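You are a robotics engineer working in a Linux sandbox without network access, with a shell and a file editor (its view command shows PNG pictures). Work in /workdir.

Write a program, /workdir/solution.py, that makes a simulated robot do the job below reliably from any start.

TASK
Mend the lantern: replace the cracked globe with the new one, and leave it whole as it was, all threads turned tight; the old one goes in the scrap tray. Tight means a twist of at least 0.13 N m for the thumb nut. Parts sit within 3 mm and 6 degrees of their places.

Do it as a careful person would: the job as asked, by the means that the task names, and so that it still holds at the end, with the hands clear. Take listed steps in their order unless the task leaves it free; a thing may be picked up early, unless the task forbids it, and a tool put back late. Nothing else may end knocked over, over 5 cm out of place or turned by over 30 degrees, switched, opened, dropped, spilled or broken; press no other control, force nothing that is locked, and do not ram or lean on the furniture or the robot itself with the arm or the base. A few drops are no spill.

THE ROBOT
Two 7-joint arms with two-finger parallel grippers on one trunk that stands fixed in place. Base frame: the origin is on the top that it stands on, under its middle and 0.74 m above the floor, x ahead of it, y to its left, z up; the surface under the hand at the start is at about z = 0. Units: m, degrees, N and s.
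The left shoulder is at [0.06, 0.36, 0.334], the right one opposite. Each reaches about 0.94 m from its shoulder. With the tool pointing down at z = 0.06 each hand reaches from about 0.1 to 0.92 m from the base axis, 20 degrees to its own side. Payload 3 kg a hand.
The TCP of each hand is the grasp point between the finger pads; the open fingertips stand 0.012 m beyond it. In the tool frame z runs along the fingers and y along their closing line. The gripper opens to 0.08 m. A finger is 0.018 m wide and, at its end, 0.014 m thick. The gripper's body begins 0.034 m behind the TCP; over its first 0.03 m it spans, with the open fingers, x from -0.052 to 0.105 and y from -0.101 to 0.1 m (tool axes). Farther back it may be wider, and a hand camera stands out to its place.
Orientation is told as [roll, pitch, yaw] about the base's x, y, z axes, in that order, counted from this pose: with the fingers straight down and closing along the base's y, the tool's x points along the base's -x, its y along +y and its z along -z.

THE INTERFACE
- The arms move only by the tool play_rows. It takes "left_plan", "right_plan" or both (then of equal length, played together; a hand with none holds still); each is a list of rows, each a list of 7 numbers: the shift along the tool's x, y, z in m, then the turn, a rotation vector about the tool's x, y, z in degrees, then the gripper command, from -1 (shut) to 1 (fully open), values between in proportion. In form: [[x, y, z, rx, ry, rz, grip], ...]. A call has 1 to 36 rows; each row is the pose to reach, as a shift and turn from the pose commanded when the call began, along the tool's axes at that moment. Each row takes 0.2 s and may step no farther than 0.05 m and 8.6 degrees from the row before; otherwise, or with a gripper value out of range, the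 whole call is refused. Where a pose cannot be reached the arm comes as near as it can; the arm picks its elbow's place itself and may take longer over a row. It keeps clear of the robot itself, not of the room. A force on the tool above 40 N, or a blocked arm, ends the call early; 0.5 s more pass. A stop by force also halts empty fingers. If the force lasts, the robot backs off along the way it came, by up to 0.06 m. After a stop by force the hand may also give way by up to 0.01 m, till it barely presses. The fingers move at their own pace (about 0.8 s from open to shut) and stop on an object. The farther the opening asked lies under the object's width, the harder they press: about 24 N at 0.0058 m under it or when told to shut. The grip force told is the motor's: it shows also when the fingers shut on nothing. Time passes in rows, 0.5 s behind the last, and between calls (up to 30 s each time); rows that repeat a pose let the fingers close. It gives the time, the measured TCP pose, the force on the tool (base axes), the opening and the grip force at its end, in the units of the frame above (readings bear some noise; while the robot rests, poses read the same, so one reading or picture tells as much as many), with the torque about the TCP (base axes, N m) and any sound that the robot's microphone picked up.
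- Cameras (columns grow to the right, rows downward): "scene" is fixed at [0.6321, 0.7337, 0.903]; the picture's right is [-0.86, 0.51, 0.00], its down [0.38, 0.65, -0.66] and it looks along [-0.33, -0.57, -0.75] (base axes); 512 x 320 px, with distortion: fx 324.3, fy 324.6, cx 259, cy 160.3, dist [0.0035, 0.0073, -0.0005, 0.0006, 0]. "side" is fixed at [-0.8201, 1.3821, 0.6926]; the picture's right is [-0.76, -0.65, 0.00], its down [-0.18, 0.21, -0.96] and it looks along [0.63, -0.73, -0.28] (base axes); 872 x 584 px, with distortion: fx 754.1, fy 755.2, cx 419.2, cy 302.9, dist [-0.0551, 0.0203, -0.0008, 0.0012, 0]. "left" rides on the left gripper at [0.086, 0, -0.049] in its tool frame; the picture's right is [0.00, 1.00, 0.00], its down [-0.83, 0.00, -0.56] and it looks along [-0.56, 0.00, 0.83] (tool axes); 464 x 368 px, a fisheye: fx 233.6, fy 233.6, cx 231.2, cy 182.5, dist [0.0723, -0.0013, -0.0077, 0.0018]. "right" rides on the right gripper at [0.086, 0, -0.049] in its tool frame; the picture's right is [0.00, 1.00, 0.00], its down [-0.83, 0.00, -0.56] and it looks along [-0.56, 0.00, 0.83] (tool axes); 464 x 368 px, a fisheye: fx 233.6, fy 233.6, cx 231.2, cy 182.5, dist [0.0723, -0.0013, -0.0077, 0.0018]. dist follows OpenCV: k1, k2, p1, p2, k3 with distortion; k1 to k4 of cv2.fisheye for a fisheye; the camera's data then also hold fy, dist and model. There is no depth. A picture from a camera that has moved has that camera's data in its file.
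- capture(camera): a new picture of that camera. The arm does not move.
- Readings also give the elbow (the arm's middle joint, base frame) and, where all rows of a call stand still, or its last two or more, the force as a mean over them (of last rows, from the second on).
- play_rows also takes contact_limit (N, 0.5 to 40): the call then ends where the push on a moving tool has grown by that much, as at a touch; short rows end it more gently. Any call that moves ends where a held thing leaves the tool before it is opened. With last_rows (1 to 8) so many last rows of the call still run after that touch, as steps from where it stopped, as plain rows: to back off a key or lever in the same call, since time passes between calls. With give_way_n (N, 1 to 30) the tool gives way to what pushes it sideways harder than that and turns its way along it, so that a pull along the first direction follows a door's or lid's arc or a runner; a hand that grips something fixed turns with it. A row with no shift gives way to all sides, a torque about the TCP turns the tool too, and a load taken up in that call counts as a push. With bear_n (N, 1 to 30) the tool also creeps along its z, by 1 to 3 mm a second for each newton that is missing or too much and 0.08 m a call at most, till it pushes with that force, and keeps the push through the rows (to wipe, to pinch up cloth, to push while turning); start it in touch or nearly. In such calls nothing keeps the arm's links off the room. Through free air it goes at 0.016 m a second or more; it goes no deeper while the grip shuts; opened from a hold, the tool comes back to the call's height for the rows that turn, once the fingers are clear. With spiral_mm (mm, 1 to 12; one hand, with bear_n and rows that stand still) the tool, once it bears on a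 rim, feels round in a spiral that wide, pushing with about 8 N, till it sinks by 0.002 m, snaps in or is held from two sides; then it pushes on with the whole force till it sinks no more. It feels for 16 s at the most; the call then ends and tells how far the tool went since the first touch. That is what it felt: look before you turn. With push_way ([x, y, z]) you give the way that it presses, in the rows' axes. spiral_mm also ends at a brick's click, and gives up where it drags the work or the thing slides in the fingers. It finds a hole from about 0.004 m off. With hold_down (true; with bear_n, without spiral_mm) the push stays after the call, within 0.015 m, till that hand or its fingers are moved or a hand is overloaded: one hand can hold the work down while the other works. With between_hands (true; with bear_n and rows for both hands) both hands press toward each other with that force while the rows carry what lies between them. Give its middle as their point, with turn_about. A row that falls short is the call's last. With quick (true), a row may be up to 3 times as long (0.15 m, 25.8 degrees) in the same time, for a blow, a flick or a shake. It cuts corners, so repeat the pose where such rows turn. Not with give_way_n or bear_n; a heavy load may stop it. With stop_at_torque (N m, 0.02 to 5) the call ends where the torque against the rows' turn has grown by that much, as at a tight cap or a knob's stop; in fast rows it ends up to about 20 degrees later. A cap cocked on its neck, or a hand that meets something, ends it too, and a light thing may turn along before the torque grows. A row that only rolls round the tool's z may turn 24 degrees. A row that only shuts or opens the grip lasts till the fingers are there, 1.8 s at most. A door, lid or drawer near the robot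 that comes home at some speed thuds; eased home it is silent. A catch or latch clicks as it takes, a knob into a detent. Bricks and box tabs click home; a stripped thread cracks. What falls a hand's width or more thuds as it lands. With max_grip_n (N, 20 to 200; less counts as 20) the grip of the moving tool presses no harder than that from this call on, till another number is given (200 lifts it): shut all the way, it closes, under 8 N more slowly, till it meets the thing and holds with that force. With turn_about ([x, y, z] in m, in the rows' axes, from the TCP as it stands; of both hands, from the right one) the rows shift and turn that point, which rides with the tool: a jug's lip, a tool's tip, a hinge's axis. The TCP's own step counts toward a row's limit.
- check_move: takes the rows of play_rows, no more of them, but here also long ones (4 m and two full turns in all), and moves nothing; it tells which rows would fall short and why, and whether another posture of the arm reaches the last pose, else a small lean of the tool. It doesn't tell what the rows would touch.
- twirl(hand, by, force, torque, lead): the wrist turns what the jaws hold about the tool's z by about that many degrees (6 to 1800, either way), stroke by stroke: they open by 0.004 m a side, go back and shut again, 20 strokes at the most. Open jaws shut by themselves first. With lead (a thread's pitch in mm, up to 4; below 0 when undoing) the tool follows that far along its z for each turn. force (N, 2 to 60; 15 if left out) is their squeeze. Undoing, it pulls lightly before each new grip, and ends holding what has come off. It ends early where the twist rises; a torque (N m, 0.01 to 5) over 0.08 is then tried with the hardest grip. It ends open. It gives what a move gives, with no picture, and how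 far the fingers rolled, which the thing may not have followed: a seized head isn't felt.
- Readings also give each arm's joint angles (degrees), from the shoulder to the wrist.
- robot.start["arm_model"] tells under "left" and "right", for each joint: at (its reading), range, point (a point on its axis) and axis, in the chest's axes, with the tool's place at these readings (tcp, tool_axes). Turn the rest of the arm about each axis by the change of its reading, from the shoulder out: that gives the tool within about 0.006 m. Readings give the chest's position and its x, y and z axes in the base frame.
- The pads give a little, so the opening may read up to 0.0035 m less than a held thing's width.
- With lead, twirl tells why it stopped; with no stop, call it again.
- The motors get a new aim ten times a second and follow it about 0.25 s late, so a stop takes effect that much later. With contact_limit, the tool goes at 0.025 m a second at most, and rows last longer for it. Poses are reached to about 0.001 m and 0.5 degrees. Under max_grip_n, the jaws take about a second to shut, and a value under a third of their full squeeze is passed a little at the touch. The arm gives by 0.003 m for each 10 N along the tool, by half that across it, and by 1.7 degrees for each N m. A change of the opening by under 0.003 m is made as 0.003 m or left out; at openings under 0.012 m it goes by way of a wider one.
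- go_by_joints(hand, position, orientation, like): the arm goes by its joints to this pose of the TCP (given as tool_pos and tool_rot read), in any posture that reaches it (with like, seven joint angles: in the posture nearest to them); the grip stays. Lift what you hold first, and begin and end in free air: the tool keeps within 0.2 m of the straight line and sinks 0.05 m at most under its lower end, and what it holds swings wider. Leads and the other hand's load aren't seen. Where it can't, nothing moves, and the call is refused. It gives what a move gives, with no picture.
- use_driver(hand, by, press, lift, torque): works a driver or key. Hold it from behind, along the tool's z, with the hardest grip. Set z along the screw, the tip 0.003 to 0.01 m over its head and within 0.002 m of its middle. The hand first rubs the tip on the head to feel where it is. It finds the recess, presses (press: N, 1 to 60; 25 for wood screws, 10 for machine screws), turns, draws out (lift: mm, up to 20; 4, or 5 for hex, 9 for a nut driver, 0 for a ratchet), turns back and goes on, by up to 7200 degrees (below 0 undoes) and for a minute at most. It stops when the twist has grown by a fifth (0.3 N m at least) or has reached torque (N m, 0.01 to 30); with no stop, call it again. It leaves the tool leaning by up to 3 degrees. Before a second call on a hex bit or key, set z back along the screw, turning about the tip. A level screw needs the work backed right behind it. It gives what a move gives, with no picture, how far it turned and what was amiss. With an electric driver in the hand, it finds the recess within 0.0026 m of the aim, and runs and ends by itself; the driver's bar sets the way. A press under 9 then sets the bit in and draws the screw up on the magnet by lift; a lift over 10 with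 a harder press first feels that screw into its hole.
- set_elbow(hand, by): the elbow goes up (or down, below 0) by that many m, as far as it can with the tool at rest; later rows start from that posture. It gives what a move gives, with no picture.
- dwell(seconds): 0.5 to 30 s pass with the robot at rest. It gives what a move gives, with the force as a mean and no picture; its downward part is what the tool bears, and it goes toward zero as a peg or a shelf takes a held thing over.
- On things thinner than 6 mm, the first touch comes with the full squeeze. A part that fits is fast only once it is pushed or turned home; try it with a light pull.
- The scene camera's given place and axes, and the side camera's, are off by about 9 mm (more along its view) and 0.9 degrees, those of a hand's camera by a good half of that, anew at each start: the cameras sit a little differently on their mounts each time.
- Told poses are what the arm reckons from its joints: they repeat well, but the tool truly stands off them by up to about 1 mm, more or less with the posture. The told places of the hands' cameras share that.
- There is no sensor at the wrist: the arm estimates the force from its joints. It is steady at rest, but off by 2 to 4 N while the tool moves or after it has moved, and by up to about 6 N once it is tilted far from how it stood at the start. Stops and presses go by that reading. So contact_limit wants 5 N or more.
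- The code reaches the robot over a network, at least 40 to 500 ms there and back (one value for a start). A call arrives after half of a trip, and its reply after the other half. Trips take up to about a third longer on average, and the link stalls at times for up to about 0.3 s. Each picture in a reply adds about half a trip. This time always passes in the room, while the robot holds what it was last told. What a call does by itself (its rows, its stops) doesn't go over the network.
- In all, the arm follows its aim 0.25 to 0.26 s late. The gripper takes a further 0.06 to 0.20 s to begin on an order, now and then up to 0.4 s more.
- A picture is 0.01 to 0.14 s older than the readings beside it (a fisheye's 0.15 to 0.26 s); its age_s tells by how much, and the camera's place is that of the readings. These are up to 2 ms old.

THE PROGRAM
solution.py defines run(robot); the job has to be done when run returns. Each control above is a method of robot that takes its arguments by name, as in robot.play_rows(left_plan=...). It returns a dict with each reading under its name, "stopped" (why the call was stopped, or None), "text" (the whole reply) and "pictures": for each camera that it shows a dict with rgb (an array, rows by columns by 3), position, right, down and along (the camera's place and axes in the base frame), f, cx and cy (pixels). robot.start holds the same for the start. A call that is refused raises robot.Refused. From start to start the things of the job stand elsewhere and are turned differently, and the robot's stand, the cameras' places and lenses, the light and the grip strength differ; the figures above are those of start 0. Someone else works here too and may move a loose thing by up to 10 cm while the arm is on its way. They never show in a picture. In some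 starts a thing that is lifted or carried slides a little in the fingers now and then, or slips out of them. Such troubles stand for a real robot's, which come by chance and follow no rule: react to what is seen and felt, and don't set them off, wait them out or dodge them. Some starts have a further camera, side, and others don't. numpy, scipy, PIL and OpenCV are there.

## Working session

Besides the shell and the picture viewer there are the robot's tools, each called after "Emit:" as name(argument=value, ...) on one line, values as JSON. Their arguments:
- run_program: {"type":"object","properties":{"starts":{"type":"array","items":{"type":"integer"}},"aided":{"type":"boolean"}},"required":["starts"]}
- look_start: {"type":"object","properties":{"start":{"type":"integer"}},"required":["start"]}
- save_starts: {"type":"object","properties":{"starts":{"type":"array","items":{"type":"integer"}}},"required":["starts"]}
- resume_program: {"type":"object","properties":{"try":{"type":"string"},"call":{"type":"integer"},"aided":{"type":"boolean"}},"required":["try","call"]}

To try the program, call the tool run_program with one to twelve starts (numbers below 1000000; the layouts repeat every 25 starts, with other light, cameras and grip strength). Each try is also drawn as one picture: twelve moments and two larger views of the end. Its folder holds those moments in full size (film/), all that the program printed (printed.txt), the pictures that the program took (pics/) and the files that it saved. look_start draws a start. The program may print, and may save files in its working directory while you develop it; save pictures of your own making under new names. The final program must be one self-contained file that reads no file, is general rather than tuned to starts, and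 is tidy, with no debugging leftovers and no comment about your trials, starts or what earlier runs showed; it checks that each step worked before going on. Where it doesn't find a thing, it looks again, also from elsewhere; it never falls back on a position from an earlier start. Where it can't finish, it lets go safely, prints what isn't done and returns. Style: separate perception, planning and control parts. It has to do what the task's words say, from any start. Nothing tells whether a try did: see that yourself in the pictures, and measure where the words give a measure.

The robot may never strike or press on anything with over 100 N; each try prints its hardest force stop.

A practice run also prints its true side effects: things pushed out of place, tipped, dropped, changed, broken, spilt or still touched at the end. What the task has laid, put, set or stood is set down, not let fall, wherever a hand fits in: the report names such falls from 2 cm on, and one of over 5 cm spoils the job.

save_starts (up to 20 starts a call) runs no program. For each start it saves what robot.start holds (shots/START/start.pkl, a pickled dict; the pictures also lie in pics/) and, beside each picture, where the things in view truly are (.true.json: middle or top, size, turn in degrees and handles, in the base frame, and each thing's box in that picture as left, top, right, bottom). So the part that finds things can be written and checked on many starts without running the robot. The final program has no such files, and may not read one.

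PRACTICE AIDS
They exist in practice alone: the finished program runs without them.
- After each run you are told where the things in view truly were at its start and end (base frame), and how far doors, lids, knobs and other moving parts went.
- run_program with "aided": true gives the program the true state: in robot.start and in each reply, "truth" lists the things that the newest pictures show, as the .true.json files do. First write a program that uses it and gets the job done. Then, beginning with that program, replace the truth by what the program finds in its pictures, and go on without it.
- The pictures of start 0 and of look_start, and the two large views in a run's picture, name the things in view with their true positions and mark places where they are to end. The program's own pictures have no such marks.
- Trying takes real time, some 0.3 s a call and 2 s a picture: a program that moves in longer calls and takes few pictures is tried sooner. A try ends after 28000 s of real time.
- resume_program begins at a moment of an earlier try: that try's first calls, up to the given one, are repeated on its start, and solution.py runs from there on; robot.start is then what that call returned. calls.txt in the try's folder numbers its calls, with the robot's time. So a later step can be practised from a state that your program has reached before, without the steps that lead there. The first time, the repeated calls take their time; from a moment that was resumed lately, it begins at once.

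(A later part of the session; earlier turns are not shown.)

```bash
cd /workdir; wc -l src/*.py; cat src/52_thread.py
```

```text
    26 src/00_head.py
   120 src/10_things.py
   129 src/20_kinematics.py
    67 src/30_camera.py
   169 src/31_view.py
    90 src/32_map.py
   113 src/33_sight.py
   428 src/40_planning.py
   139 src/50_control.py
   480 src/51_handler.py
   116 src/52_thread.py
   145 src/60_job.py
  2022 total
OFF_THREAD = THREAD + 240   # so far from its seat the nut is surely free
TIGHT = 0.13                # N m
REGRIP = NUT.width + 0.016  # the opening between two strokes


class Thread:
    """Turns the thumb nut stroke by stroke, and counts how far it is from its seat."""

    def __init__(self, handler):
        self.handler = handler
        self.undone, self.tight = 0., True
        self.arm = self.swing = self.first = self.slack = self.home = None

    def foot(self):
        """Where the nut's foot is on the rod."""
        return self.handler.world.feet[LANTERN] + (NUT.seat + LEAD * np.clip(self.undone, 0, THREAD)) * UP

    def approach(self):
        """Bring the fingers round the nut, and find the headings between which the hand can roll there."""
        handler = self.handler
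        plan = next(filter(None, (handler.planner(slack).taking(NUT, NUT.fit, swing=True) for slack in SLACKS)), None)
        if plan is None:
            raise Trouble('there is no way to turn the thumb nut')
        self.arm = arm = handler.approach(NUT, plan)
        for self.slack in SLACKS:
            ways, there = handler.present(arm, self.slack), handler.world.stack(NUT)
            self.swing = [arm.heading + ways.free_turn(sense, skip=there) for sense in (-1, 1)]
            if self.span() >= LEAST_SWING * self.slack:
                break
        else:
            raise Trouble('there is no room to turn the thumb nut')
        self.first = arm.heading
        arm.set_grip(REGRIP)
        self.home = self.foot()

    def span(self):
        return self.swing[1] - self.swing[0]

    def heading(self):
        """The hand's heading, counted as in the swing."""
        return self.first + wrapped(self.arm.heading - self.first)

    def leave(self):
        self.arm.roll(self.first - self.heading())
        self.handler.leave(self.arm, NUT, NUT.fit)

    def wind_up(self, turn):
        """Bring the open fingers to a heading from which they can make this turn, and centre them on the nut.

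        The arm's posture creeps from stroke to stroke. Once that has used up half of its room, the hand comes anew.
        The lantern creeps toward the side on which the hand is off centre, so the hand aims a little against its drift.
        """
        ways, there = self.handler.present(self.arm, self.slack / 2), self.handler.world.stack(NUT)
        if not all(len(ways.follow(ways['point'], end - self.heading(), skip=there)) for end in self.swing):
            self.leave()
            self.approach()
        arm = self.arm
        if not self.swing[0] - 2 <= self.heading() + turn <= self.swing[1] + 2:
            arm.roll(self.swing[int(turn < 0)] - self.heading())
        self.handler.check_place(arm, NUT, whole=False)
        drift = (self.foot() - self.home) * LEVEL
        point = grasp_point(self.foot() - np.clip(0.2 * drift, -0.002, 0.002), 0., NUT.fit)
        arm.move(point)
        arm.settle(point)

    def stroke(self, turn, pressed=False):
        """Turn the nut, against the clock for turn > 0, and let go of it. Gives the twist that was left in the hand.

        A pressed stroke bears on the nut, so that the lantern stays put under a firm twist.
        """
        self.wind_up(turn)
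        arm = self.arm
        arm.shut_on(NUT, NUT.fit)
        if pressed:
            arm.play(arm.line(arm.aim[0] - 0.003 * UP))
            arm.play(arm.line(arm.aim[0] - 0.001 * UP, turn))
        else:
            if turn < 0:
                arm.play(arm.line(arm.aim[0] - 0.001 * UP))
            arm.roll(turn)
        twist = arm.torque[2]
        arm.set_grip(REGRIP)
        self.undone += turn
        self.handler.world.feet[NUT] = self.foot()
        return (arm.torque[2] - twist) * np.sign(turn)

    def undo(self):
        """Loosen the nut, and run it up till it lies free on the rod's end."""
        self.approach()
        self.tight, twists = False, []
        while len(twists) < 4 or (len(twists) < 12 and max(twists[-2:]) > 0.1):
            twists.append(self.stroke(20, pressed=True))
        while self.undone < OFF_THREAD:
            self.stroke(min(self.span(), OFF_THREAD - self.undone + 10))
        self.leave()

    def tighten(self):
        """Run the nut down till shortly before its seat, then feel for the seat and tighten in short strokes.

        A single reading of the twist may come out too low, so several firm ones have to add up.
        """
        self.approach()
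        while self.undone > 100:
            self.stroke(-min(self.span(), self.undone - 90))
        twists = []
        while not self.tight:
            if self.undone < -720:
                raise Trouble('the thumb nut does not get tight')
            twists.append(self.stroke(-8 if twists else -18, pressed=True))
            if twists[0] < 0.07 or (len(twists) > 2 and max(twists[1:]) < 0.05):
                twists = []
            firm = [twist for twist in twists if twist > 0.06]
            self.tight = len(twists) > 2 and max(twists) > TIGHT and (sum(firm) > 0.45 or len(twists) > 7)
        self.leave()
```

```bash
cd /workdir; cat src/51_handler.py
```

```text
# Views of the table for the right hand, mirrored for the left: the camera's place, the hand's heading.
SURVEY = (((0.38, -0.45, 0.56), 180.), ((0.60, -0.28, 0.56), 90.), ((0.32, -0.12, 0.56), 150.), ((0.28, 0.10, 0.54), 100.))
MEETING = np.array([0.42, 0., 0.42])    # where one hand passes a part to the other
AROUND = grid(0.132, 0.004)     # the shifts by which a thing may have been moved


@dataclass
class Load:
    """What a hand has hold of."""
    arm: Arm
    part: Part
    grasp: Grasp
    stack: dict     # the feet of the part and its riders, from the part's foot
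    places: list    # where it came from, and where it was to go
    lost: bool = False

    def foot(self):
        """Where the part's foot is, if it has not slid."""
        return self.arm.point - grasp_point(0, self.arm.heading, self.grasp)

    def gone(self):
        """Whether the part has left the fingers, or that place of it where they held it."""
        width = self.grasp.width or self.part.width
        self.lost |= abs(self.arm.opening - width) > min(0.005, 0.7 * width) or 'left the tool' in str(self.arm.stopped)
        return self.lost


class Handler:
    """Looks at parts and moves them, and keeps track of where they are."""

    def __init__(self, robot):
        self.arms = {hand: Arm(robot, hand) for hand in HANDS}
        self.random = np.random.default_rng(0)
        unknown = np.all([np.linalg.norm(map_points() - ARM_FOOT * m, axis=-1) > 0.19 for m in MIRROR.values()], 0)
        self.world = World(TALL * unknown, unknown)
        self.sight = self.first_edges = self.first_bare = None
        self.load = None
        self.missing = []                                # things that are not known to be at their places
        self.turned = dict.fromkeys(WHOLE + (NEW_GLOBE,), 0.)
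        self.attempt, self.failed = None, []             # parts with their plans

    def planner(self, slack=1.):
        return Planner(self.world, self.random, slack, self.failed)

    def postures(self):
        return {hand: arm.joints for hand, arm in self.arms.items()}

    def present(self, arm, slack, world=None):
        """The arm as it stands, as the one way to go on from."""
        return Ways(world or self.world, arm.hand, slack, joints=arm.joints[None], point=arm.aim[0][None],
                    heading=np.array([arm.heading]), tilt=np.array([arm.tilt]))

    # Moves that keep clear of what is known

    def by_joints(self, arm, goal):
        route = self.planner().route(arm.hand, arm.joints, goal, idle=self.arms[other(arm.hand)].joints)
        if route is None:
            raise Trouble(f'there is no way for the {arm.hand} arm')
        arm.go(route)

    def rest(self, arm):
        if np.abs(arm.joints - self.world.rest(arm.hand)).max() > 6:
            self.by_joints(arm, self.world.rest(arm.hand))

    def travel(self, arm, goal):
        """Put the other arm out of the way and take this one to a posture."""
        self.rest(self.arms[other(arm.hand)])
        self.by_joints(arm, goal)

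    def check_way(self, arm, point, turn=0., **check):
        if not len(self.present(arm, 0.02).follow(point[None], turn, **check)):
            raise Trouble(f'the way of the {arm.hand} hand is not free')

    def glide(self, arm, point, turn=0., step=0.03, **check):
        """Move the tool along a straight line. While a part is hemmed in, the hand feels its way down."""
        self.check_way(arm, point, turn, **check)
        if self.world.cramped and point[2] < arm.point[2] - 0.01 and not arm.feel(point, 0.005, 12):
            raise Trouble(f'the {arm.hand} hand met something')
        arm.move(point, turn, step)

    # Looking

    def picture_from(self, arm, points, headings, tilt):
        """A picture from one of these poses of the tool; None if the arm gets to none."""
        ways = self.planner().postures(arm.hand, points, headings, tilt, 200)
        for joints in ways.best(3, np.abs(ways['joints'] - arm.joints).max(1) / 40)['joints']:
            try:
                self.travel(arm, joints)
                return arm.capture()
            except Trouble as trouble:
                print(f'  {trouble}')
        return None

    def look_round(self, scatter):
        """Views of the whole table, from about the usual places."""
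        pictures = {hand: [] for hand in HANDS}
        for hand in HANDS[::-1]:
            for place, heading in SURVEY:
                heading *= MIRROR[hand][1]
                place = place * MIRROR[hand] + self.random.uniform(-scatter, scatter, 3) * LEVEL
                point = place - tool_axes(heading, CAMERA_TILT) @ CAMERA
                picture = self.picture_from(self.arms[hand], [point], [heading], CAMERA_TILT)
                pictures[hand] += [picture] if picture else []
        if not (self.sight or all(pictures.values())):
            raise Trouble('the hands cannot look over the table')
        self.sight = self.sight or Sight(pictures)
        return [self.sight.view(hand, picture) for hand, some in pictures.items() for picture in some]

    def survey(self):
        """Find the lantern, the tray and the new globe, and map all else."""
        for arm in self.arms.values():
            arm.move(np.append(arm.point[:2], 0.48))
        views = []
        for scatter in (0., 0.08, 0.15):
            views += self.look_round(scatter)
            top, feet = table_top(views), {}
            for stack in ({part: part.seat * UP for part in WHOLE}, {TRAY: 0 * UP}, {NEW_GLOBE: 0 * UP}):
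                shift = self.sight.search(views, stack, top, feet.items())
                if shift is None:
                    print(f'  the {next(iter(stack)).name} is not to be seen')
                    break
                feet |= shifted(stack, shift)
            else:
                self.world = World(clutter_heights(views, top, feet), top).changed(feet)
                self.first_edges, self.first_bare = edge_density(views, feet.items()), bare_share(views, feet)
                return
        raise Trouble('not all things of the job are to be seen')

    def look(self, arm):
        return self.sight.view(arm.hand, arm.capture(), arm.opening)

    def look_down(self, place):
        """Views of a place from above, from two sides. There are fewer where no hand gets there."""
        views, headings = [], np.arange(0., 360., 30)
        for aside, height in ((0., 0.26), (0.1, 0.3), (0.15, 0.4)):
            for arm in sorted(self.arms.values(), key=lambda arm: np.linalg.norm(arm.point - place)):
                while len(views) < 2:
                    picture = self.picture_from(arm, place * LEVEL + height * UP + aside * level(headings), headings, 0.)
                    if picture is None:
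                        break
                    views.append(self.sight.view(arm.hand, picture))
                    headings = headings[np.abs(wrapped(headings - arm.heading)) > 80]
        return views

    def locate(self, view, thing, whole=True):
        """Correct the place of a thing and of all on the same spot. Gives those that the view does not show."""
        if thing in self.world.lying:
            return [] if self.confirm([view], thing, self.world.feet[thing], 0.012) else [thing]
        spot = self.world.stack(thing)
        stack = {part: foot for part, foot in spot.items() if part not in self.world.lying}
        shift = self.sight.find([view], stack, AROUND, self.world.others(spot))
        if shift is None:
            return [part for part in stack if not part.fit][:1] or list(stack)
        self.world.feet |= shifted(spot, shift * LEVEL)
        top = max(stack, key=lambda part: stack[part][2] + part.height * (part is not ROD))
        return [top] if whole and top.fit and len(stack) > 1 and not self.sight.shows(view, shifted(stack, shift), top) else []

    def check_place(self, arm, thing, whole=True):
        """See that a thing is about where it should be, and correct its place."""
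        before = self.world.feet[thing]
        self.missing = self.locate(self.look(arm), thing, whole)
        if self.missing:
            raise Trouble(f'the {self.missing[0].name} is not to be seen')
        if np.linalg.norm(self.world.feet[thing] - before) > 0.02:
            raise Trouble(f'the {thing.name} has been moved')

    # Finding what is missing

    def poses(self, views, part, places, grain):
        """How the part may rest at these places of the table, or on what is near them, the likeliest first."""
        feet, others = self.world.feet, self.world.others(self.missing + [part])
        bare, free, fall, found = [view.without(others) for view in views], places[apart(places, others)], FALLS[part], []
        for looks, lean in ((part, 0), (fall.looks, fall.lean)):
            found += self.sight.find_fallen(bare, looks, free, lean, grain)
        base = {REFLECTOR: OLD_GLOBE, HOOD: None, NUT: None}.get(part, LANTERN)
        if base and base not in self.world.lying and np.linalg.norm(places - feet[base] * LEVEL, axis=1).min(initial=1) < 0.03:
            seat = feet[base] + (part.seat - base.seat) * UP
            places = np.concatenate([seat + grid(0.021, 0.003) + rise * UP for rise in (0, 0.008)])
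            for lean in (0, 10):
                found += self.sight.find_fallen(views, part, places, lean, grain)
        least = RESTS[part] if grain == 'fine' else 0.2
        return [pose for score, pose in sorted(found, key=lambda entry: -entry[0]) if score > least]

    def confirm(self, views, part, place, reach=0.045):
        """Note how the part rests, if these close views show it so near the place."""
        world = self.world
        poses = views and self.poses(views, part, place * LEVEL + grid(reach, 0.003), 'fine')
        if not poses:
            return False
        place, (heading, lean) = poses[0][:3], poses[0][3:]
        world.lying.pop(part, None)
        if place[2] > 0.03:
            world.feet[part] = place + (part.fit.height - part.height / 2) * np.sin(np.radians(lean)) * level(heading)
        else:
            world.feet[part] = place * LEVEL + TRAY_FLOOR * UP * (TRAY in world.things_at(place))
        if lean > 45 or LANTERN in world.things_at(place):
            world.lying[part] = heading, FALLS[part].lean
        return True

    def trace(self, views, thing):
        """Search the views for a thing, and take a closer look where it seems to be. Tells whether it is there."""
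        world, seen = self.world, []
        if not thing.fit:
            stack = shifted(world.stack(thing), -world.feet[thing])
            shift = self.sight.search(views, stack, world.open, world.others(stack))
            world.feet |= {} if shift is None else shifted(stack, shift)
            return shift is not None
        if thing is GUARD:    # from afar its wires only show as edges where there were none
            news = (edge_density(views, world.others(self.missing)) - self.first_edges) * world.open
            places = map_points().reshape(-1, 3)[np.argsort(-news, axis=None)]
        else:
            places = [pose[:3] for pose in self.poses(views, thing, covered(views, world.open, self.first_bare), 'coarse')]
        for place in places:
            if len(seen) < 3 and all(np.linalg.norm((place - before)[:2]) > 2 * thing.radius for before in seen):
                seen.append(place)
                if self.confirm(self.look_down(place), thing, place):
                    return True
        return False

    def seek(self):
        """Look for the first thing that is missing: from above its last place, then all over the table."""
        thing, place = self.missing[0], self.world.feet[self.missing[0]]
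        views, stack = self.look_down(place), self.world.stack(thing)
        if views and thing not in self.world.lying and (len(stack) > 1 or not thing.fit) and not self.locate(views[0], thing):
            self.missing = [part for part in self.missing if part not in stack]
        elif (thing.fit and self.confirm(views, thing, place)
              or any(self.trace(self.look_round(scatter), thing) for scatter in (0., 0.1))):
            self.missing.remove(thing)
        else:
            raise Trouble(f'the {thing.name} is nowhere to be seen')

    # Taking

    def close_in(self, arm, entry, thing, grasp, rise=0.):
        """Go to a posture over a thing, down to where the hand looks at it, and correct its place.

        The grasp is that of a part whose foot is so far above the thing's.
        """
        self.travel(arm, entry)
        if arm.point[2] > look_point(self.world.feet[thing] + rise * UP, arm.heading, grasp)[2] + 0.03:
            self.check_place(arm, thing, whole=False)
            self.glide(arm, look_point(self.world.feet[thing] + rise * UP, arm.heading, grasp), skip=self.world.stack(thing))
        self.check_place(arm, thing)

    def approach(self, part, plan):
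        """Bring the open fingers round the part. Gives the arm."""
        arm, grasp, feet = self.arms[plan.hand], plan.grasp, self.world.feet
        there, lie, turn = self.world.stack(part), self.world.lying.get(part), 0.
        self.attempt = part, plan
        self.close_in(arm, plan.entry, part, grasp)
        if grasp.put:
            heading, lean = self.world.lying.get(part, (0, 0))
            turn = (heading - lie[0] + 90) % 180 - 90 if lean == 90 else wrapped(heading - lie[0]) * (lean < 180)
            if lean != lie[1] or abs(turn) > 20:
                raise Trouble(f'the {part.name} lies otherwise than it seemed')
        point, above = (place(feet[part], arm.heading + turn, grasp) for place in (grasp_point, look_point))
        self.check_way(arm, point, turn, skip=there)
        arm.open_to(grasp.ajar)
        arm.move(point + (1 if self.world.cramped else 0.7) * (above - point), turn)
        if not (arm.feel(point, 0.005, 12) or np.linalg.norm(arm.point - point) < 0.003):
            raise Trouble(f'the fingers met something on their way to the {part.name}')
        arm.settle(point)
        return arm

    def take(self, part, plan):
        arm, world = self.approach(part, plan), self.world
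        arm.shut_on(part, plan.grasp)
        foot = world.feet[part]
        self.load = Load(arm, part, plan.grasp, {thing: world.feet.pop(thing) - foot for thing in world.riders(part)}, [foot])
        for thing in self.load.stack:
            world.lying.pop(thing, None)

    def way_on(self, goals, turns):
        """The best way to take the load to one of the goals, or None."""
        load = self.load
        world = self.world.changed(shifted(load.stack, load.foot()))
        for slack in (*SLACKS, 0.1) if len(goals) else ():
            ways = Planner(world, self.random, slack).carry_ways(self.present(load.arm, slack, world), load.part, load.grasp,
                                                                 np.array(goals), np.array(turns), 500)
            if len(ways):
                return ways.best(1, ways['effort']).first()
        return None

    def check_load(self):
        if self.load.gone():
            raise Trouble(f'the {self.load.part.name} has slipped out of the fingers')

    def draw_off(self, point):
        """Lift the load off the rod, and see at first that the lantern stays behind."""
        arm, part = self.load.arm, self.load.part
        start = arm.aim[0]
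        free = arm.feel(start + 0.014 * UP, 0.005, 12)
        self.check_load()
        if not free or part is NUT and self.sight.raised(self.look(arm).without([(NUT, self.load.foot())]), self.world.stack(LANTERN)):
            arm.move(start, step=0.002)
            raise Trouble(f'the {part.name} does not come off')
        self.check_load()
        arm.move(point)

    # Placing

    def right_load(self):
        """See how the load sits in the fingers. If it has slid, allow for that. Tells whether it had."""
        load, arm = self.load, self.load.arm
        foot = load.foot()
        shift, lean = self.sight.hold(self.look(arm), shifted(load.stack, foot))
        if np.linalg.norm(shift * [1, 1, 1.5]) < 0.003 and abs(lean) < 3:
            return False
        self.glide(arm, arm.aim[0] + 0.008 * UP, step=0.01, skip=self.world.things_at(foot))
        arm.tilt -= lean
        load.grasp = Grasp(arm.tilt, load.grasp.height - shift[2], load.grasp.short + shift @ level(arm.heading))
        return True

    def sink(self, goal, meeting):
        """Lower the load till it is borne, slowly where it meets the lantern or its goal. Gives the gap that is left."""
        arm, rise = self.load.arm, self.load.grasp.height
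        stages = ((meeting, 0.005), (meeting - 0.012, 0.002), (goal[2] + 0.004, 0.005))
        stages = [(height, step, 12) for height, step in stages if height > goal[2] + 0.003] + [(goal[2] - 0.006, 0.0008, 8)]
        for height, step, limit in stages:
            if height + rise < arm.aim[0][2] - 0.0005:
                arrived = arm.feel(np.append(arm.aim[0][:2], height + rise), step, limit)
                self.check_load()
                if not arrived:
                    return self.load.foot()[2] - goal[2]
        self.load.lost = True
        raise Trouble(f'nothing bears the {self.load.part.name}')

    def lower(self, goal, beneath):
        """Set the load on its goal. Where it stops short, see whether it has slid, or else feel for the hole."""
        load, arm, gaps = self.load, self.load.arm, [1.]
        fits = any(thing is not TRAY for thing in beneath)
        meeting = load.part.meets + 0.004 if LANTERN in beneath else goal[2] + 0.012 * fits
        moved = fits
        for _ in range(6):
            if moved:
                point = grasp_point(np.append(goal[:2], load.foot()[2]), arm.heading, load.grasp)
                self.glide(arm, point, step=0.005, skip=beneath)
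                arm.settle(point)
            gaps.append(self.sink(goal, meeting))
            if gaps[-1] < 0.003 or not fits and gaps[-2] - 0.002 < gaps[-1] < 0.025:
                return
            moved = fits and self.right_load()
            if fits and not moved and load.foot()[2] < meeting:
                arm.seek_hole()
        raise Trouble(f'the {load.part.name} does not go down')

    def leave(self, arm, part, grasp):
        """Let go of a part, see that it stands where it should, and go up."""
        there = self.world.stack(part)
        arm.set_grip(grasp.ajar)
        self.glide(arm, look_point(self.world.feet[part], arm.heading, grasp), skip=there)
        arm.open_to(OPEN)
        if part not in self.missing:
            self.check_place(arm, part)
        self.glide(arm, entry_point(arm.aim[0]), skip=there)

    def carry(self, way):
        """Take the load to its goal, set it there and let go. A part that was tipped has to be looked for anew."""
        load, goal, stops = self.load, way['goal'], way['stops']
        tipped, beneath = load.grasp.put, self.world.things_at(goal)
        load.places.append(goal)
        if LANTERN in self.world.things_at(load.foot()):
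            self.draw_off(stops[1, :3])
            stops = stops[2:]
        load.grasp = load.grasp.put or load.grasp
        self.turned[load.part] += way['turn']
        load.arm.move_through(stops)
        self.lower(goal, beneath)
        self.world.feet |= shifted(load.stack, goal)
        self.world.cramped.pop(load.part, None)
        self.load, self.missing = None, [load.part] if tipped else []
        self.leave(load.arm, load.part, load.grasp)

    def move_part(self, part, grasps, goals, turns=ANY_TURN, slacks=SLACKS):
        """Take a part to one of the goals. Tells whether there was a way.

        Each hand has its own small error, so the one that is to fit a part first looks for itself at what it goes on.
        """
        plan = next(filter(None, (self.planner(slack).transfer(part, grasps, goals, self.postures(), turns) for slack in slacks)), None)
        if plan is None:
            return False
        arm, feet, goal = self.arms[plan.hand], self.world.feet, plan.goal
        for base in [thing for thing in self.world.things_at(goal) if thing not in (TRAY, part)][:1]:
            self.attempt = part, plan
            self.close_in(arm, plan.exit, base, plan.grasp, goal[2] - feet[base][2])
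            self.glide(arm, entry_point(arm.aim[0]), skip=self.world.stack(base))
            goal, goals = np.append(feet[base][:2], goal[2]), []
        self.take(part, plan)
        way = self.way_on([goal], turns) or self.way_on([goal, *goals], ANY_TURN)
        if way is None:
            raise Trouble(f'there is no way on for the {part.name}')
        self.carry(way)
        return True

    def pass_on(self):
        """Hold the load out sideways, and let the other hand take it by the far end, with the fingers crossed."""
        load, planner = self.load, self.planner()
        giver, taker, top = load.arm, self.arms[other(load.arm.hand)], load.part.loose[0]
        heading = 90 * MIRROR[giver.hand][1]
        along = tool_axes(heading, 92.)[:, 2]
        meet = MEETING + (load.grasp.height + top.height - load.part.height) * along
        offer, ready = (planner.postures(arm.hand, [point], [towards], tilt, 300)
                        for arm, point, towards, tilt in ((giver, MEETING, heading, 92), (taker, meet + 0.09 * along, -heading, 88)))
        offer, ready = (ways.best(1, np.abs(ways['joints'] - REST).max(1) / 100)['joints'][0] for ways in (offer, ready))
        self.travel(giver, offer + np.eye(7)[6] * (90 if offer[6] < -45 else -90))
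        self.check_load()
        self.by_joints(taker, ready)
        meet += giver.point - MEETING
        taker.move(meet + 0.04 * along)
        taker.feel(meet, 0.005, 12)
        taker.shut_on(load.part, top)
        self.load = replace(load, arm=taker, grasp=top)
        giver.set_grip(load.grasp.ajar)
        giver.move(giver.aim[0] - 0.09 * along, step=0.01)
        giver.open_to(OPEN)
        self.rest(giver)
        self.check_load()

    def turn_over(self, part, grasp):
        """Lift a part that lies upside down, and bring it into the other hand the right way up. Tells whether there was a way."""
        plan = next(filter(None, (self.planner(slack).taking(part, grasp) for slack in SLACKS)), None)
        if plan is None:
            return False
        self.take(part, plan)
        arm = self.load.arm
        arm.move(entry_point(arm.aim[0]))
        try:
            self.pass_on()
        except Trouble:
            if self.load.arm is arm and not self.load.gone():
                self.arms[other(arm.hand)].open_to(OPEN)
                self.travel(arm, plan.entry)
            raise
        return True

    # After a trouble

    def put_away(self):
        """Set the load down where it came from, or else on any free spot."""
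        self.rest(self.arms[other(self.load.arm.hand)])
        origin = self.load.places[0]
        back = [origin] * (LANTERN not in self.world.things_at(origin))
        way = self.way_on(back, ANY_TURN) or self.way_on(self.world.free_spots(self.load.part), ANY_TURN)
        if way is None:
            raise Trouble(f'there is no way to put the {self.load.part.name} down')
        self.carry(way)

    def set_down(self):
        """Lower whatever is still between the fingers, on the spot, till it touches."""
        arm = self.load.arm
        if 0.002 < arm.opening < OPEN - 0.003:
            with suppress(Trouble):
                arm.feel(arm.aim[0] - (self.load.foot()[2] + 0.006) * UP, 0.002, 8)

    def recover(self):
        """Account for a load that has slipped out or has not left its place, and get empty hands into free air."""
        load = self.load
        if load and load.gone():
            self.set_down()
        elif self.attempt:
            self.failed.append(self.attempt)
        if load and (load.gone() or np.linalg.norm(load.foot() - load.places[0]) < 0.003):
            under = [place for place in load.places if np.linalg.norm((load.foot() - place) * LEVEL) < 0.035]
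            self.world.feet |= shifted(load.stack, under[0] if under else load.foot() * LEVEL)
            self.load, self.missing = None, list(load.stack)
        opening, self.attempt = self.attempt[1].grasp.ajar if self.attempt else OPEN, None
        for arm in () if self.load else self.arms.values():
            with suppress(Trouble):
                arm.withdraw(opening)

    def finish(self):
        """Set down what is still held, and take the hands out of the way."""
        if self.load:
            self.load.lost = True
            self.recover()
        for arm in self.arms.values():
            with suppress(Trouble):
                self.rest(arm)
```

```bash
cd /workdir; cat src/60_job.py; cat src/10_things.py
```

```text
# ---------------------------------------------------------------- the job

SYMMETRY = {GUARD: 90, HOOD: 30}    # turns that leave a part as it was
MOST_STEPS, MOST_TROUBLES = 70, 15


class Job:
    """The steps of the job. Each is chosen by where the parts are, so that a failed one is taken up again."""

    def __init__(self, robot):
        self.handler = Handler(robot)
        self.thread = Thread(self.handler)
        self.spots = None
        self.in_the_way = False    # whether the new globe has to go to another spot first

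    @property
    def world(self):
        return self.handler.world

    def on_lantern(self, part):
        return part in self.world.stack(LANTERN)

    def seat(self, part):
        return self.thread.foot() if part is NUT else self.world.feet[LANTERN] + part.seat * UP

    def look_over(self):
        self.handler.survey()
        self.spots = self.handler.planner().share_out_table(self.handler.postures())
        place = self.world.feet[NEW_GLOBE]
        self.in_the_way = np.linalg.norm(self.spots.get(NEW_GLOBE, place) - place) > 0.001

    def make_room(self):
        self.park(NEW_GLOBE, NEW_GLOBE.loose)
        self.in_the_way = False

    def no_way(self, part):
        """Give up on a part for now. Next time a hand may feel its way closer to what hems it in."""
        self.world.cramped[part] = min(self.world.cramped.get(part, 0) + 0.012, 0.036)
        raise Trouble(f'there is no way to move the {part.name}')

    def stage(self, part, grasps, goal):
        """Move a part to a spot from which it can be taken to the goal."""
        for slack in SLACKS:
            spots = self.handler.planner(slack).spots_in_reach(part, grasps, goal, self.world.free_spots(part))
            if self.handler.move_part(part, part.loose, spots):
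                return
        self.no_way(part)

    def park(self, part, grasps):
        """Move a part to the spot that is kept for it, or else to any free one. Tells whether there was a way."""
        free = self.world.free_spots(part)
        kept = [spot for spot in free if part in self.spots and np.linalg.norm(spot - self.spots[part]) < 0.022]
        return self.handler.move_part(part, grasps, kept, slacks=SLACKS[:2]) or self.handler.move_part(part, grasps, free)

    def take_off(self, part):
        if part is NUT:
            self.thread.undone -= 720    # should it not come off, it is undone some more
        if not self.park(part, [part.fit]):
            if self.on_lantern(NEW_GLOBE):
                raise Trouble(f'there is no way to take off the {part.name}')
            self.stage(NEW_GLOBE, [NEW_GLOBE.fit], self.seat(NEW_GLOBE))

    def shift(self, part):
        """Move a fallen part, as it lies, to where there is room to stand it up. Tells whether there was a way."""
        handler, fall, heading = self.handler, FALLS[part], self.world.lying[part][0]
        grasps = [grasp for grasp in fall.shifts if handler.planner(SLACKS[-1]).taking(part, grasp)]
        return any(handler.move_part(part, grasps, handler.planner().roomy_spots(part, fall.rights[0], heading + turn), [turn])
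                   for turn in handler.random.permutation(ANY_TURN[1::3]) if grasps)

    def stand_up(self, part):
        fall = FALLS[part]
        if self.on_lantern(part):
            self.take_off(part)
            return
        righted = self.handler.turn_over(part, *fall.rights) if fall.lean == 180 else self.park(part, fall.rights)
        if not (righted or self.shift(part)):
            self.no_way(part)

    def fit(self, part):
        if part is NUT:
            self.thread.undone = THREAD
        move, goal = self.handler.move_part, self.seat(part)
        turns = ANY_TURN[(ANY_TURN + self.handler.turned[part]) % SYMMETRY.get(part, 15) == 0]
        if part is REFLECTOR and OLD_GLOBE not in self.world.stack(part):
            top = self.world.feet[OLD_GLOBE] + (REFLECTOR.seat - OLD_GLOBE.seat) * UP
            if not move(part, part.loose, [top]):
                self.no_way(part)
        elif not (move(part, [part.fit], [goal], turns, SLACKS[:2]) or move(part, [part.fit], [goal])):
            self.stage(part, [part.fit], goal)

    def scrap(self):
        self.handler.missing = [TRAY]
        self.handler.seek()
        goal = self.world.feet[TRAY] + TRAY_FLOOR * UP
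        if not self.handler.move_part(OLD_GLOBE, OLD_GLOBE.loose, [goal]):
            self.stage(OLD_GLOBE, OLD_GLOBE.loose, goal)

    def steps_left(self):
        """What is still to be done, in its order: each step in words and as a function."""
        handler, steps = self.handler, []
        if self.spots is None:
            return [('find the things and mend the lantern', self.look_over)]
        if handler.load:
            return [(f'put down the {handler.load.part.name}', handler.put_away)]
        if handler.missing:
            steps.append((f'look for the {handler.missing[0].name}', handler.seek))
        steps += [(f'stand the {part.name} up', partial(self.stand_up, part)) for part in self.world.lying
                  if not (part is OLD_GLOBE and TRAY in self.world.stack(part) and self.on_lantern(REFLECTOR))]
        if self.in_the_way:
            steps.append(('move the new globe aside', self.make_room))
        old = self.on_lantern(OLD_GLOBE)
        if old and self.on_lantern(NUT) and self.thread.undone < OFF_THREAD:
            steps.append(('undo the thumb nut', self.thread.undo))
        steps += [(f'take off the {part.name}', partial(self.take_off, part))
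                  for part in (NUT, HOOD, GUARD, OLD_GLOBE) if old and self.on_lantern(part)]
        for part in (NEW_GLOBE, REFLECTOR, OLD_GLOBE, GUARD, HOOD, NUT):
            if part is OLD_GLOBE and TRAY not in self.world.stack(part):
                steps.append(('put the cracked globe in the tray', self.scrap))
            if part is not OLD_GLOBE and (old or not self.on_lantern(part)):
                steps.append((f'put on the {part.name}', partial(self.fit, part)))
        if old or not self.thread.tight:
            steps.append(('tighten the thumb nut', self.thread.tighten))
        return steps

    def run(self):
        troubles = 0
        for _ in range(MOST_STEPS):
            steps = self.steps_left()
            if not steps or troubles == MOST_TROUBLES:
                break
            words, step = steps[0]
            print(words)
            try:
                step()
            except Exception as trouble:    # whatever went wrong, the hands have to be made safe
                print(f'  {trouble}')
                troubles += 1
                self.handler.recover()
        left = [words for words, _ in self.steps_left()]
        self.handler.finish()
        print('Not done: ' + '; '.join(left) if left else 'The lantern is mended.')


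def run(robot):
    Job(robot).run()
# ---------------------------------------------------------------- the things

@dataclass(frozen=True)
class Grasp:
    tilt: float        # of the fingers from straight down
    height: float      # of the TCP over the part's foot
    short: float = 0.  # how far the TCP stays short of the part's axis
    spin: float = None   # for a part that lies: the hand's heading from that of its axis
    put: 'Grasp' = None  # and what the grasp has become when the part is set down
    width: float = None  # between the pads, where that is not the part's usual one
    ajar: float = OPEN   # the opening before the grasp; if under the width, the fingers hold by pressing outward


@dataclass(frozen=True)
class Drum:
    """An upright cylinder in a thing's shape. One without height is a ring."""
    radius: float
    bottom: float
    top: float
    colour: str = ''   # none for a ring or hole that hides nothing
    edged: bool = True
    offset: tuple = (0., 0., 0.)


@dataclass(frozen=True, eq=False)
class Part:
    name: str
    radius: float
    height: float
    shape: tuple
    seat: float = 0.        # height of its foot in the lantern
    meets: float = 0.       # and where, on its way down, it first needs to be in line
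    width: float = 0.       # between the pads
    fit: Grasp = None       # the grasp that passes it over the rod
    loose: tuple = ()       # grasps that serve away from the rod

    def middle(self, lean):
        """The height of the part's middle when it rests with its axis leaning so far from upright."""
        sin, cos = np.abs(np.sin(np.radians(lean))), np.cos(np.radians(lean))
        rims = [(drum.radius, height) for drum in self.shape for height in (drum.bottom, drum.top)] + [(0, 0)]
        return np.max([radius * sin + (self.height / 2 - height) * cos for radius, height in rims], 0)


def tilted(height):
    """Grasps from above, the straightest first."""
    return tuple(Grasp(tilt, height, 0.002 * (tilt > 30)) for tilt in (0, 20, -25, 40))


TRAY_FLOOR = 0.004
LEAD = 0.00125 / 360    # how far the nut rises for each degree
THREAD = 2160.          # the turn from the thread's start to the nut's seat
NUT = Part('thumb nut', 0.016, 0.020, (Drum(.0155, .006, .016, 'black'), Drum(.012, .02, .02)),
           0.176, 0.19, 0.031, Grasp(0, 0.0155), tilted(0.0155))
HOOD = Part('hood', 0.046, 0.036,
            (Drum(.046, .002, .006, 'green'), Drum(.018, .02, .034, 'green'), Drum(.016, .036, .036), Drum(.0043, .036, .036)),
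            0.140, 0.183, 0.0355, Grasp(0, 0.034), tilted(0.035))
GUARD = Part('guard', 0.0375, 0.097,
             (Drum(.0128, .085, .097, 'pale'), Drum(.0043, .097, .097),
              *(Drum(radius, height, height) for radius in (.033, .036) for height in (.003, .045))),
             0.052, 0.106, 0.0253, Grasp(75, 0.101, 0.002), tilted(0.104))
REFLECTOR = Part('reflector', 0.029, 0.021,
                 (Drum(.0288, .0093, .0093, 'pale'), Drum(.0108, .012, .021, 'pale'), Drum(.0045, .021, .021)),
                 0.115, 0.19, 0.0215, Grasp(75, 0.023, 0.002), (Grasp(0, 0.023),))
NEW_GLOBE = Part('new globe', 0.028, 0.070, (Drum(.0281, 0, .07, 'glass'), Drum(.0255, .07, .07)),
                 0.052, 0.062, 0.0555, Grasp(75, 0.053, 0.003), tilted(0.057))
GLOBE_RIM = (Drum(.0281, .07, .07), Drum(.0255, .07, .07))    # all of the clear globe that shows before the lantern
OLD_GLOBE = replace(NEW_GLOBE, name='cracked globe', shape=(Drum(.0281, 0, .07, 'amber'), Drum(.0255, .07, .07)))
LANTERN = Part('lantern', 0.05, 0.06, (Drum(.0443, .002, .04, 'green'), Drum(.0405, .049, .049), Drum(.0213, .0595, .0595)))
ROD = Part('rod', 0.006, 0.19, (Drum(.0035, .112, .19),))
TRAY = Part('tray', 0.088, 0.035, (Drum(.08, .033, .033, 'red', False),))
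WHOLE = (LANTERN, ROD, OLD_GLOBE, REFLECTOR, GUARD, HOOD, NUT)    # the lantern as it is found


@dataclass(frozen=True)
class Fall:
    """How a part lies when it has fallen over."""
    lean: float     # of its axis from upright
    looks: Part
    rights: tuple   # grasps that stand it up, or from which the other hand can take it by its top
    shifts: tuple   # grasps that only move it to where there is more room


def on_its_side(part, shape, lean, pinches, spins, height, **jaws):
    """The fall of a part that one hand can stand up. A pinch is a height along its axis and a tilt of the fingers.

    With the fingers closing along its axis, at this height over the table, the part can only be shifted.
    """
    def grasp(pinch, tilt, angle):
        up, (a, t) = pinch - part.height / 2, np.radians([angle, tilt])
        return Grasp(tilt, part.middle(angle) + up * np.cos(a) + 0.003 * np.cos(t), 0.003 * np.sin(t) - up * np.sin(a))

    def grasps(to):
        return tuple(replace(grasp(pinch, tilt, lean), spin=spin, put=grasp(pinch, tilt + lean - to, to))
                     for pinch, tilt in pinches for spin in spins)

    along = (Grasp(tilt, height, **jaws) for tilt in (0, 20, 35))
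    along = tuple(replace(grasp, spin=spin, put=grasp) for grasp in along for spin in (-90, 90))
    return Fall(lean, replace(part, shape=shape), grasps(0), grasps(lean)[:len(spins)] + along)


def on_its_top(part, shape, grasps, **jaws):
    """The fall of a part that lands upside down, where it shows this shape."""
    grasps = tuple(replace(grasp, put=replace(grasp, **jaws), **jaws) for grasp in grasps)
    return Fall(180, replace(part, shape=shape), grasps[:1], grasps)


CAGE = (Drum(.0128, .097, .097), Drum(.034, 0, .004), Drum(.034, .0415, .0455), Drum(.002, .005, .08, 'table', False),
        *(Drum(.002, .002, .082, offset=(x, y, 0)) for x in (-.025, .025) for y in (-.025, .025)))
GLOBE_PINCHES = ((0.052, -15), (0.058, -5), (0.058, -23))
FALLS = {NEW_GLOBE: on_its_side(NEW_GLOBE, (Drum(.0281, 0, .07, 'pale'),), 90, GLOBE_PINCHES, (0, 180), 0.052, width=0.069),
         OLD_GLOBE: on_its_side(OLD_GLOBE, OLD_GLOBE.shape[:1], 90, GLOBE_PINCHES, (0, 180), 0.052, width=0.069),
         GUARD: on_its_side(GUARD, CAGE, 105, ((0.099, -20),), (0,), 0.066, width=0.0037, ajar=0.035),
         HOOD: on_its_top(HOOD, (Drum(.046, .001, .001), Drum(.018, .009, .009), Drum(.0043, .009, .009),
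                                 Drum(.04, .0091, .036, 'green', False)), (Grasp(0, 0.0445),), width=0.058, ajar=0.047),
         REFLECTOR: on_its_top(REFLECTOR, (Drum(.021, 0, 0, 'pale'), Drum(.0045, 0, 0), Drum(.0238, .0085, .0085),
                                           Drum(.0288, .0093, .0093, 'pale'), Drum(.0108, .021, .021)),
                               tilted(0.019), width=0.0565),
         NUT: on_its_top(NUT, (Drum(.005, 0, 0), Drum(.009, 0, .006, 'black'), *NUT.shape), NUT.loose)}
```

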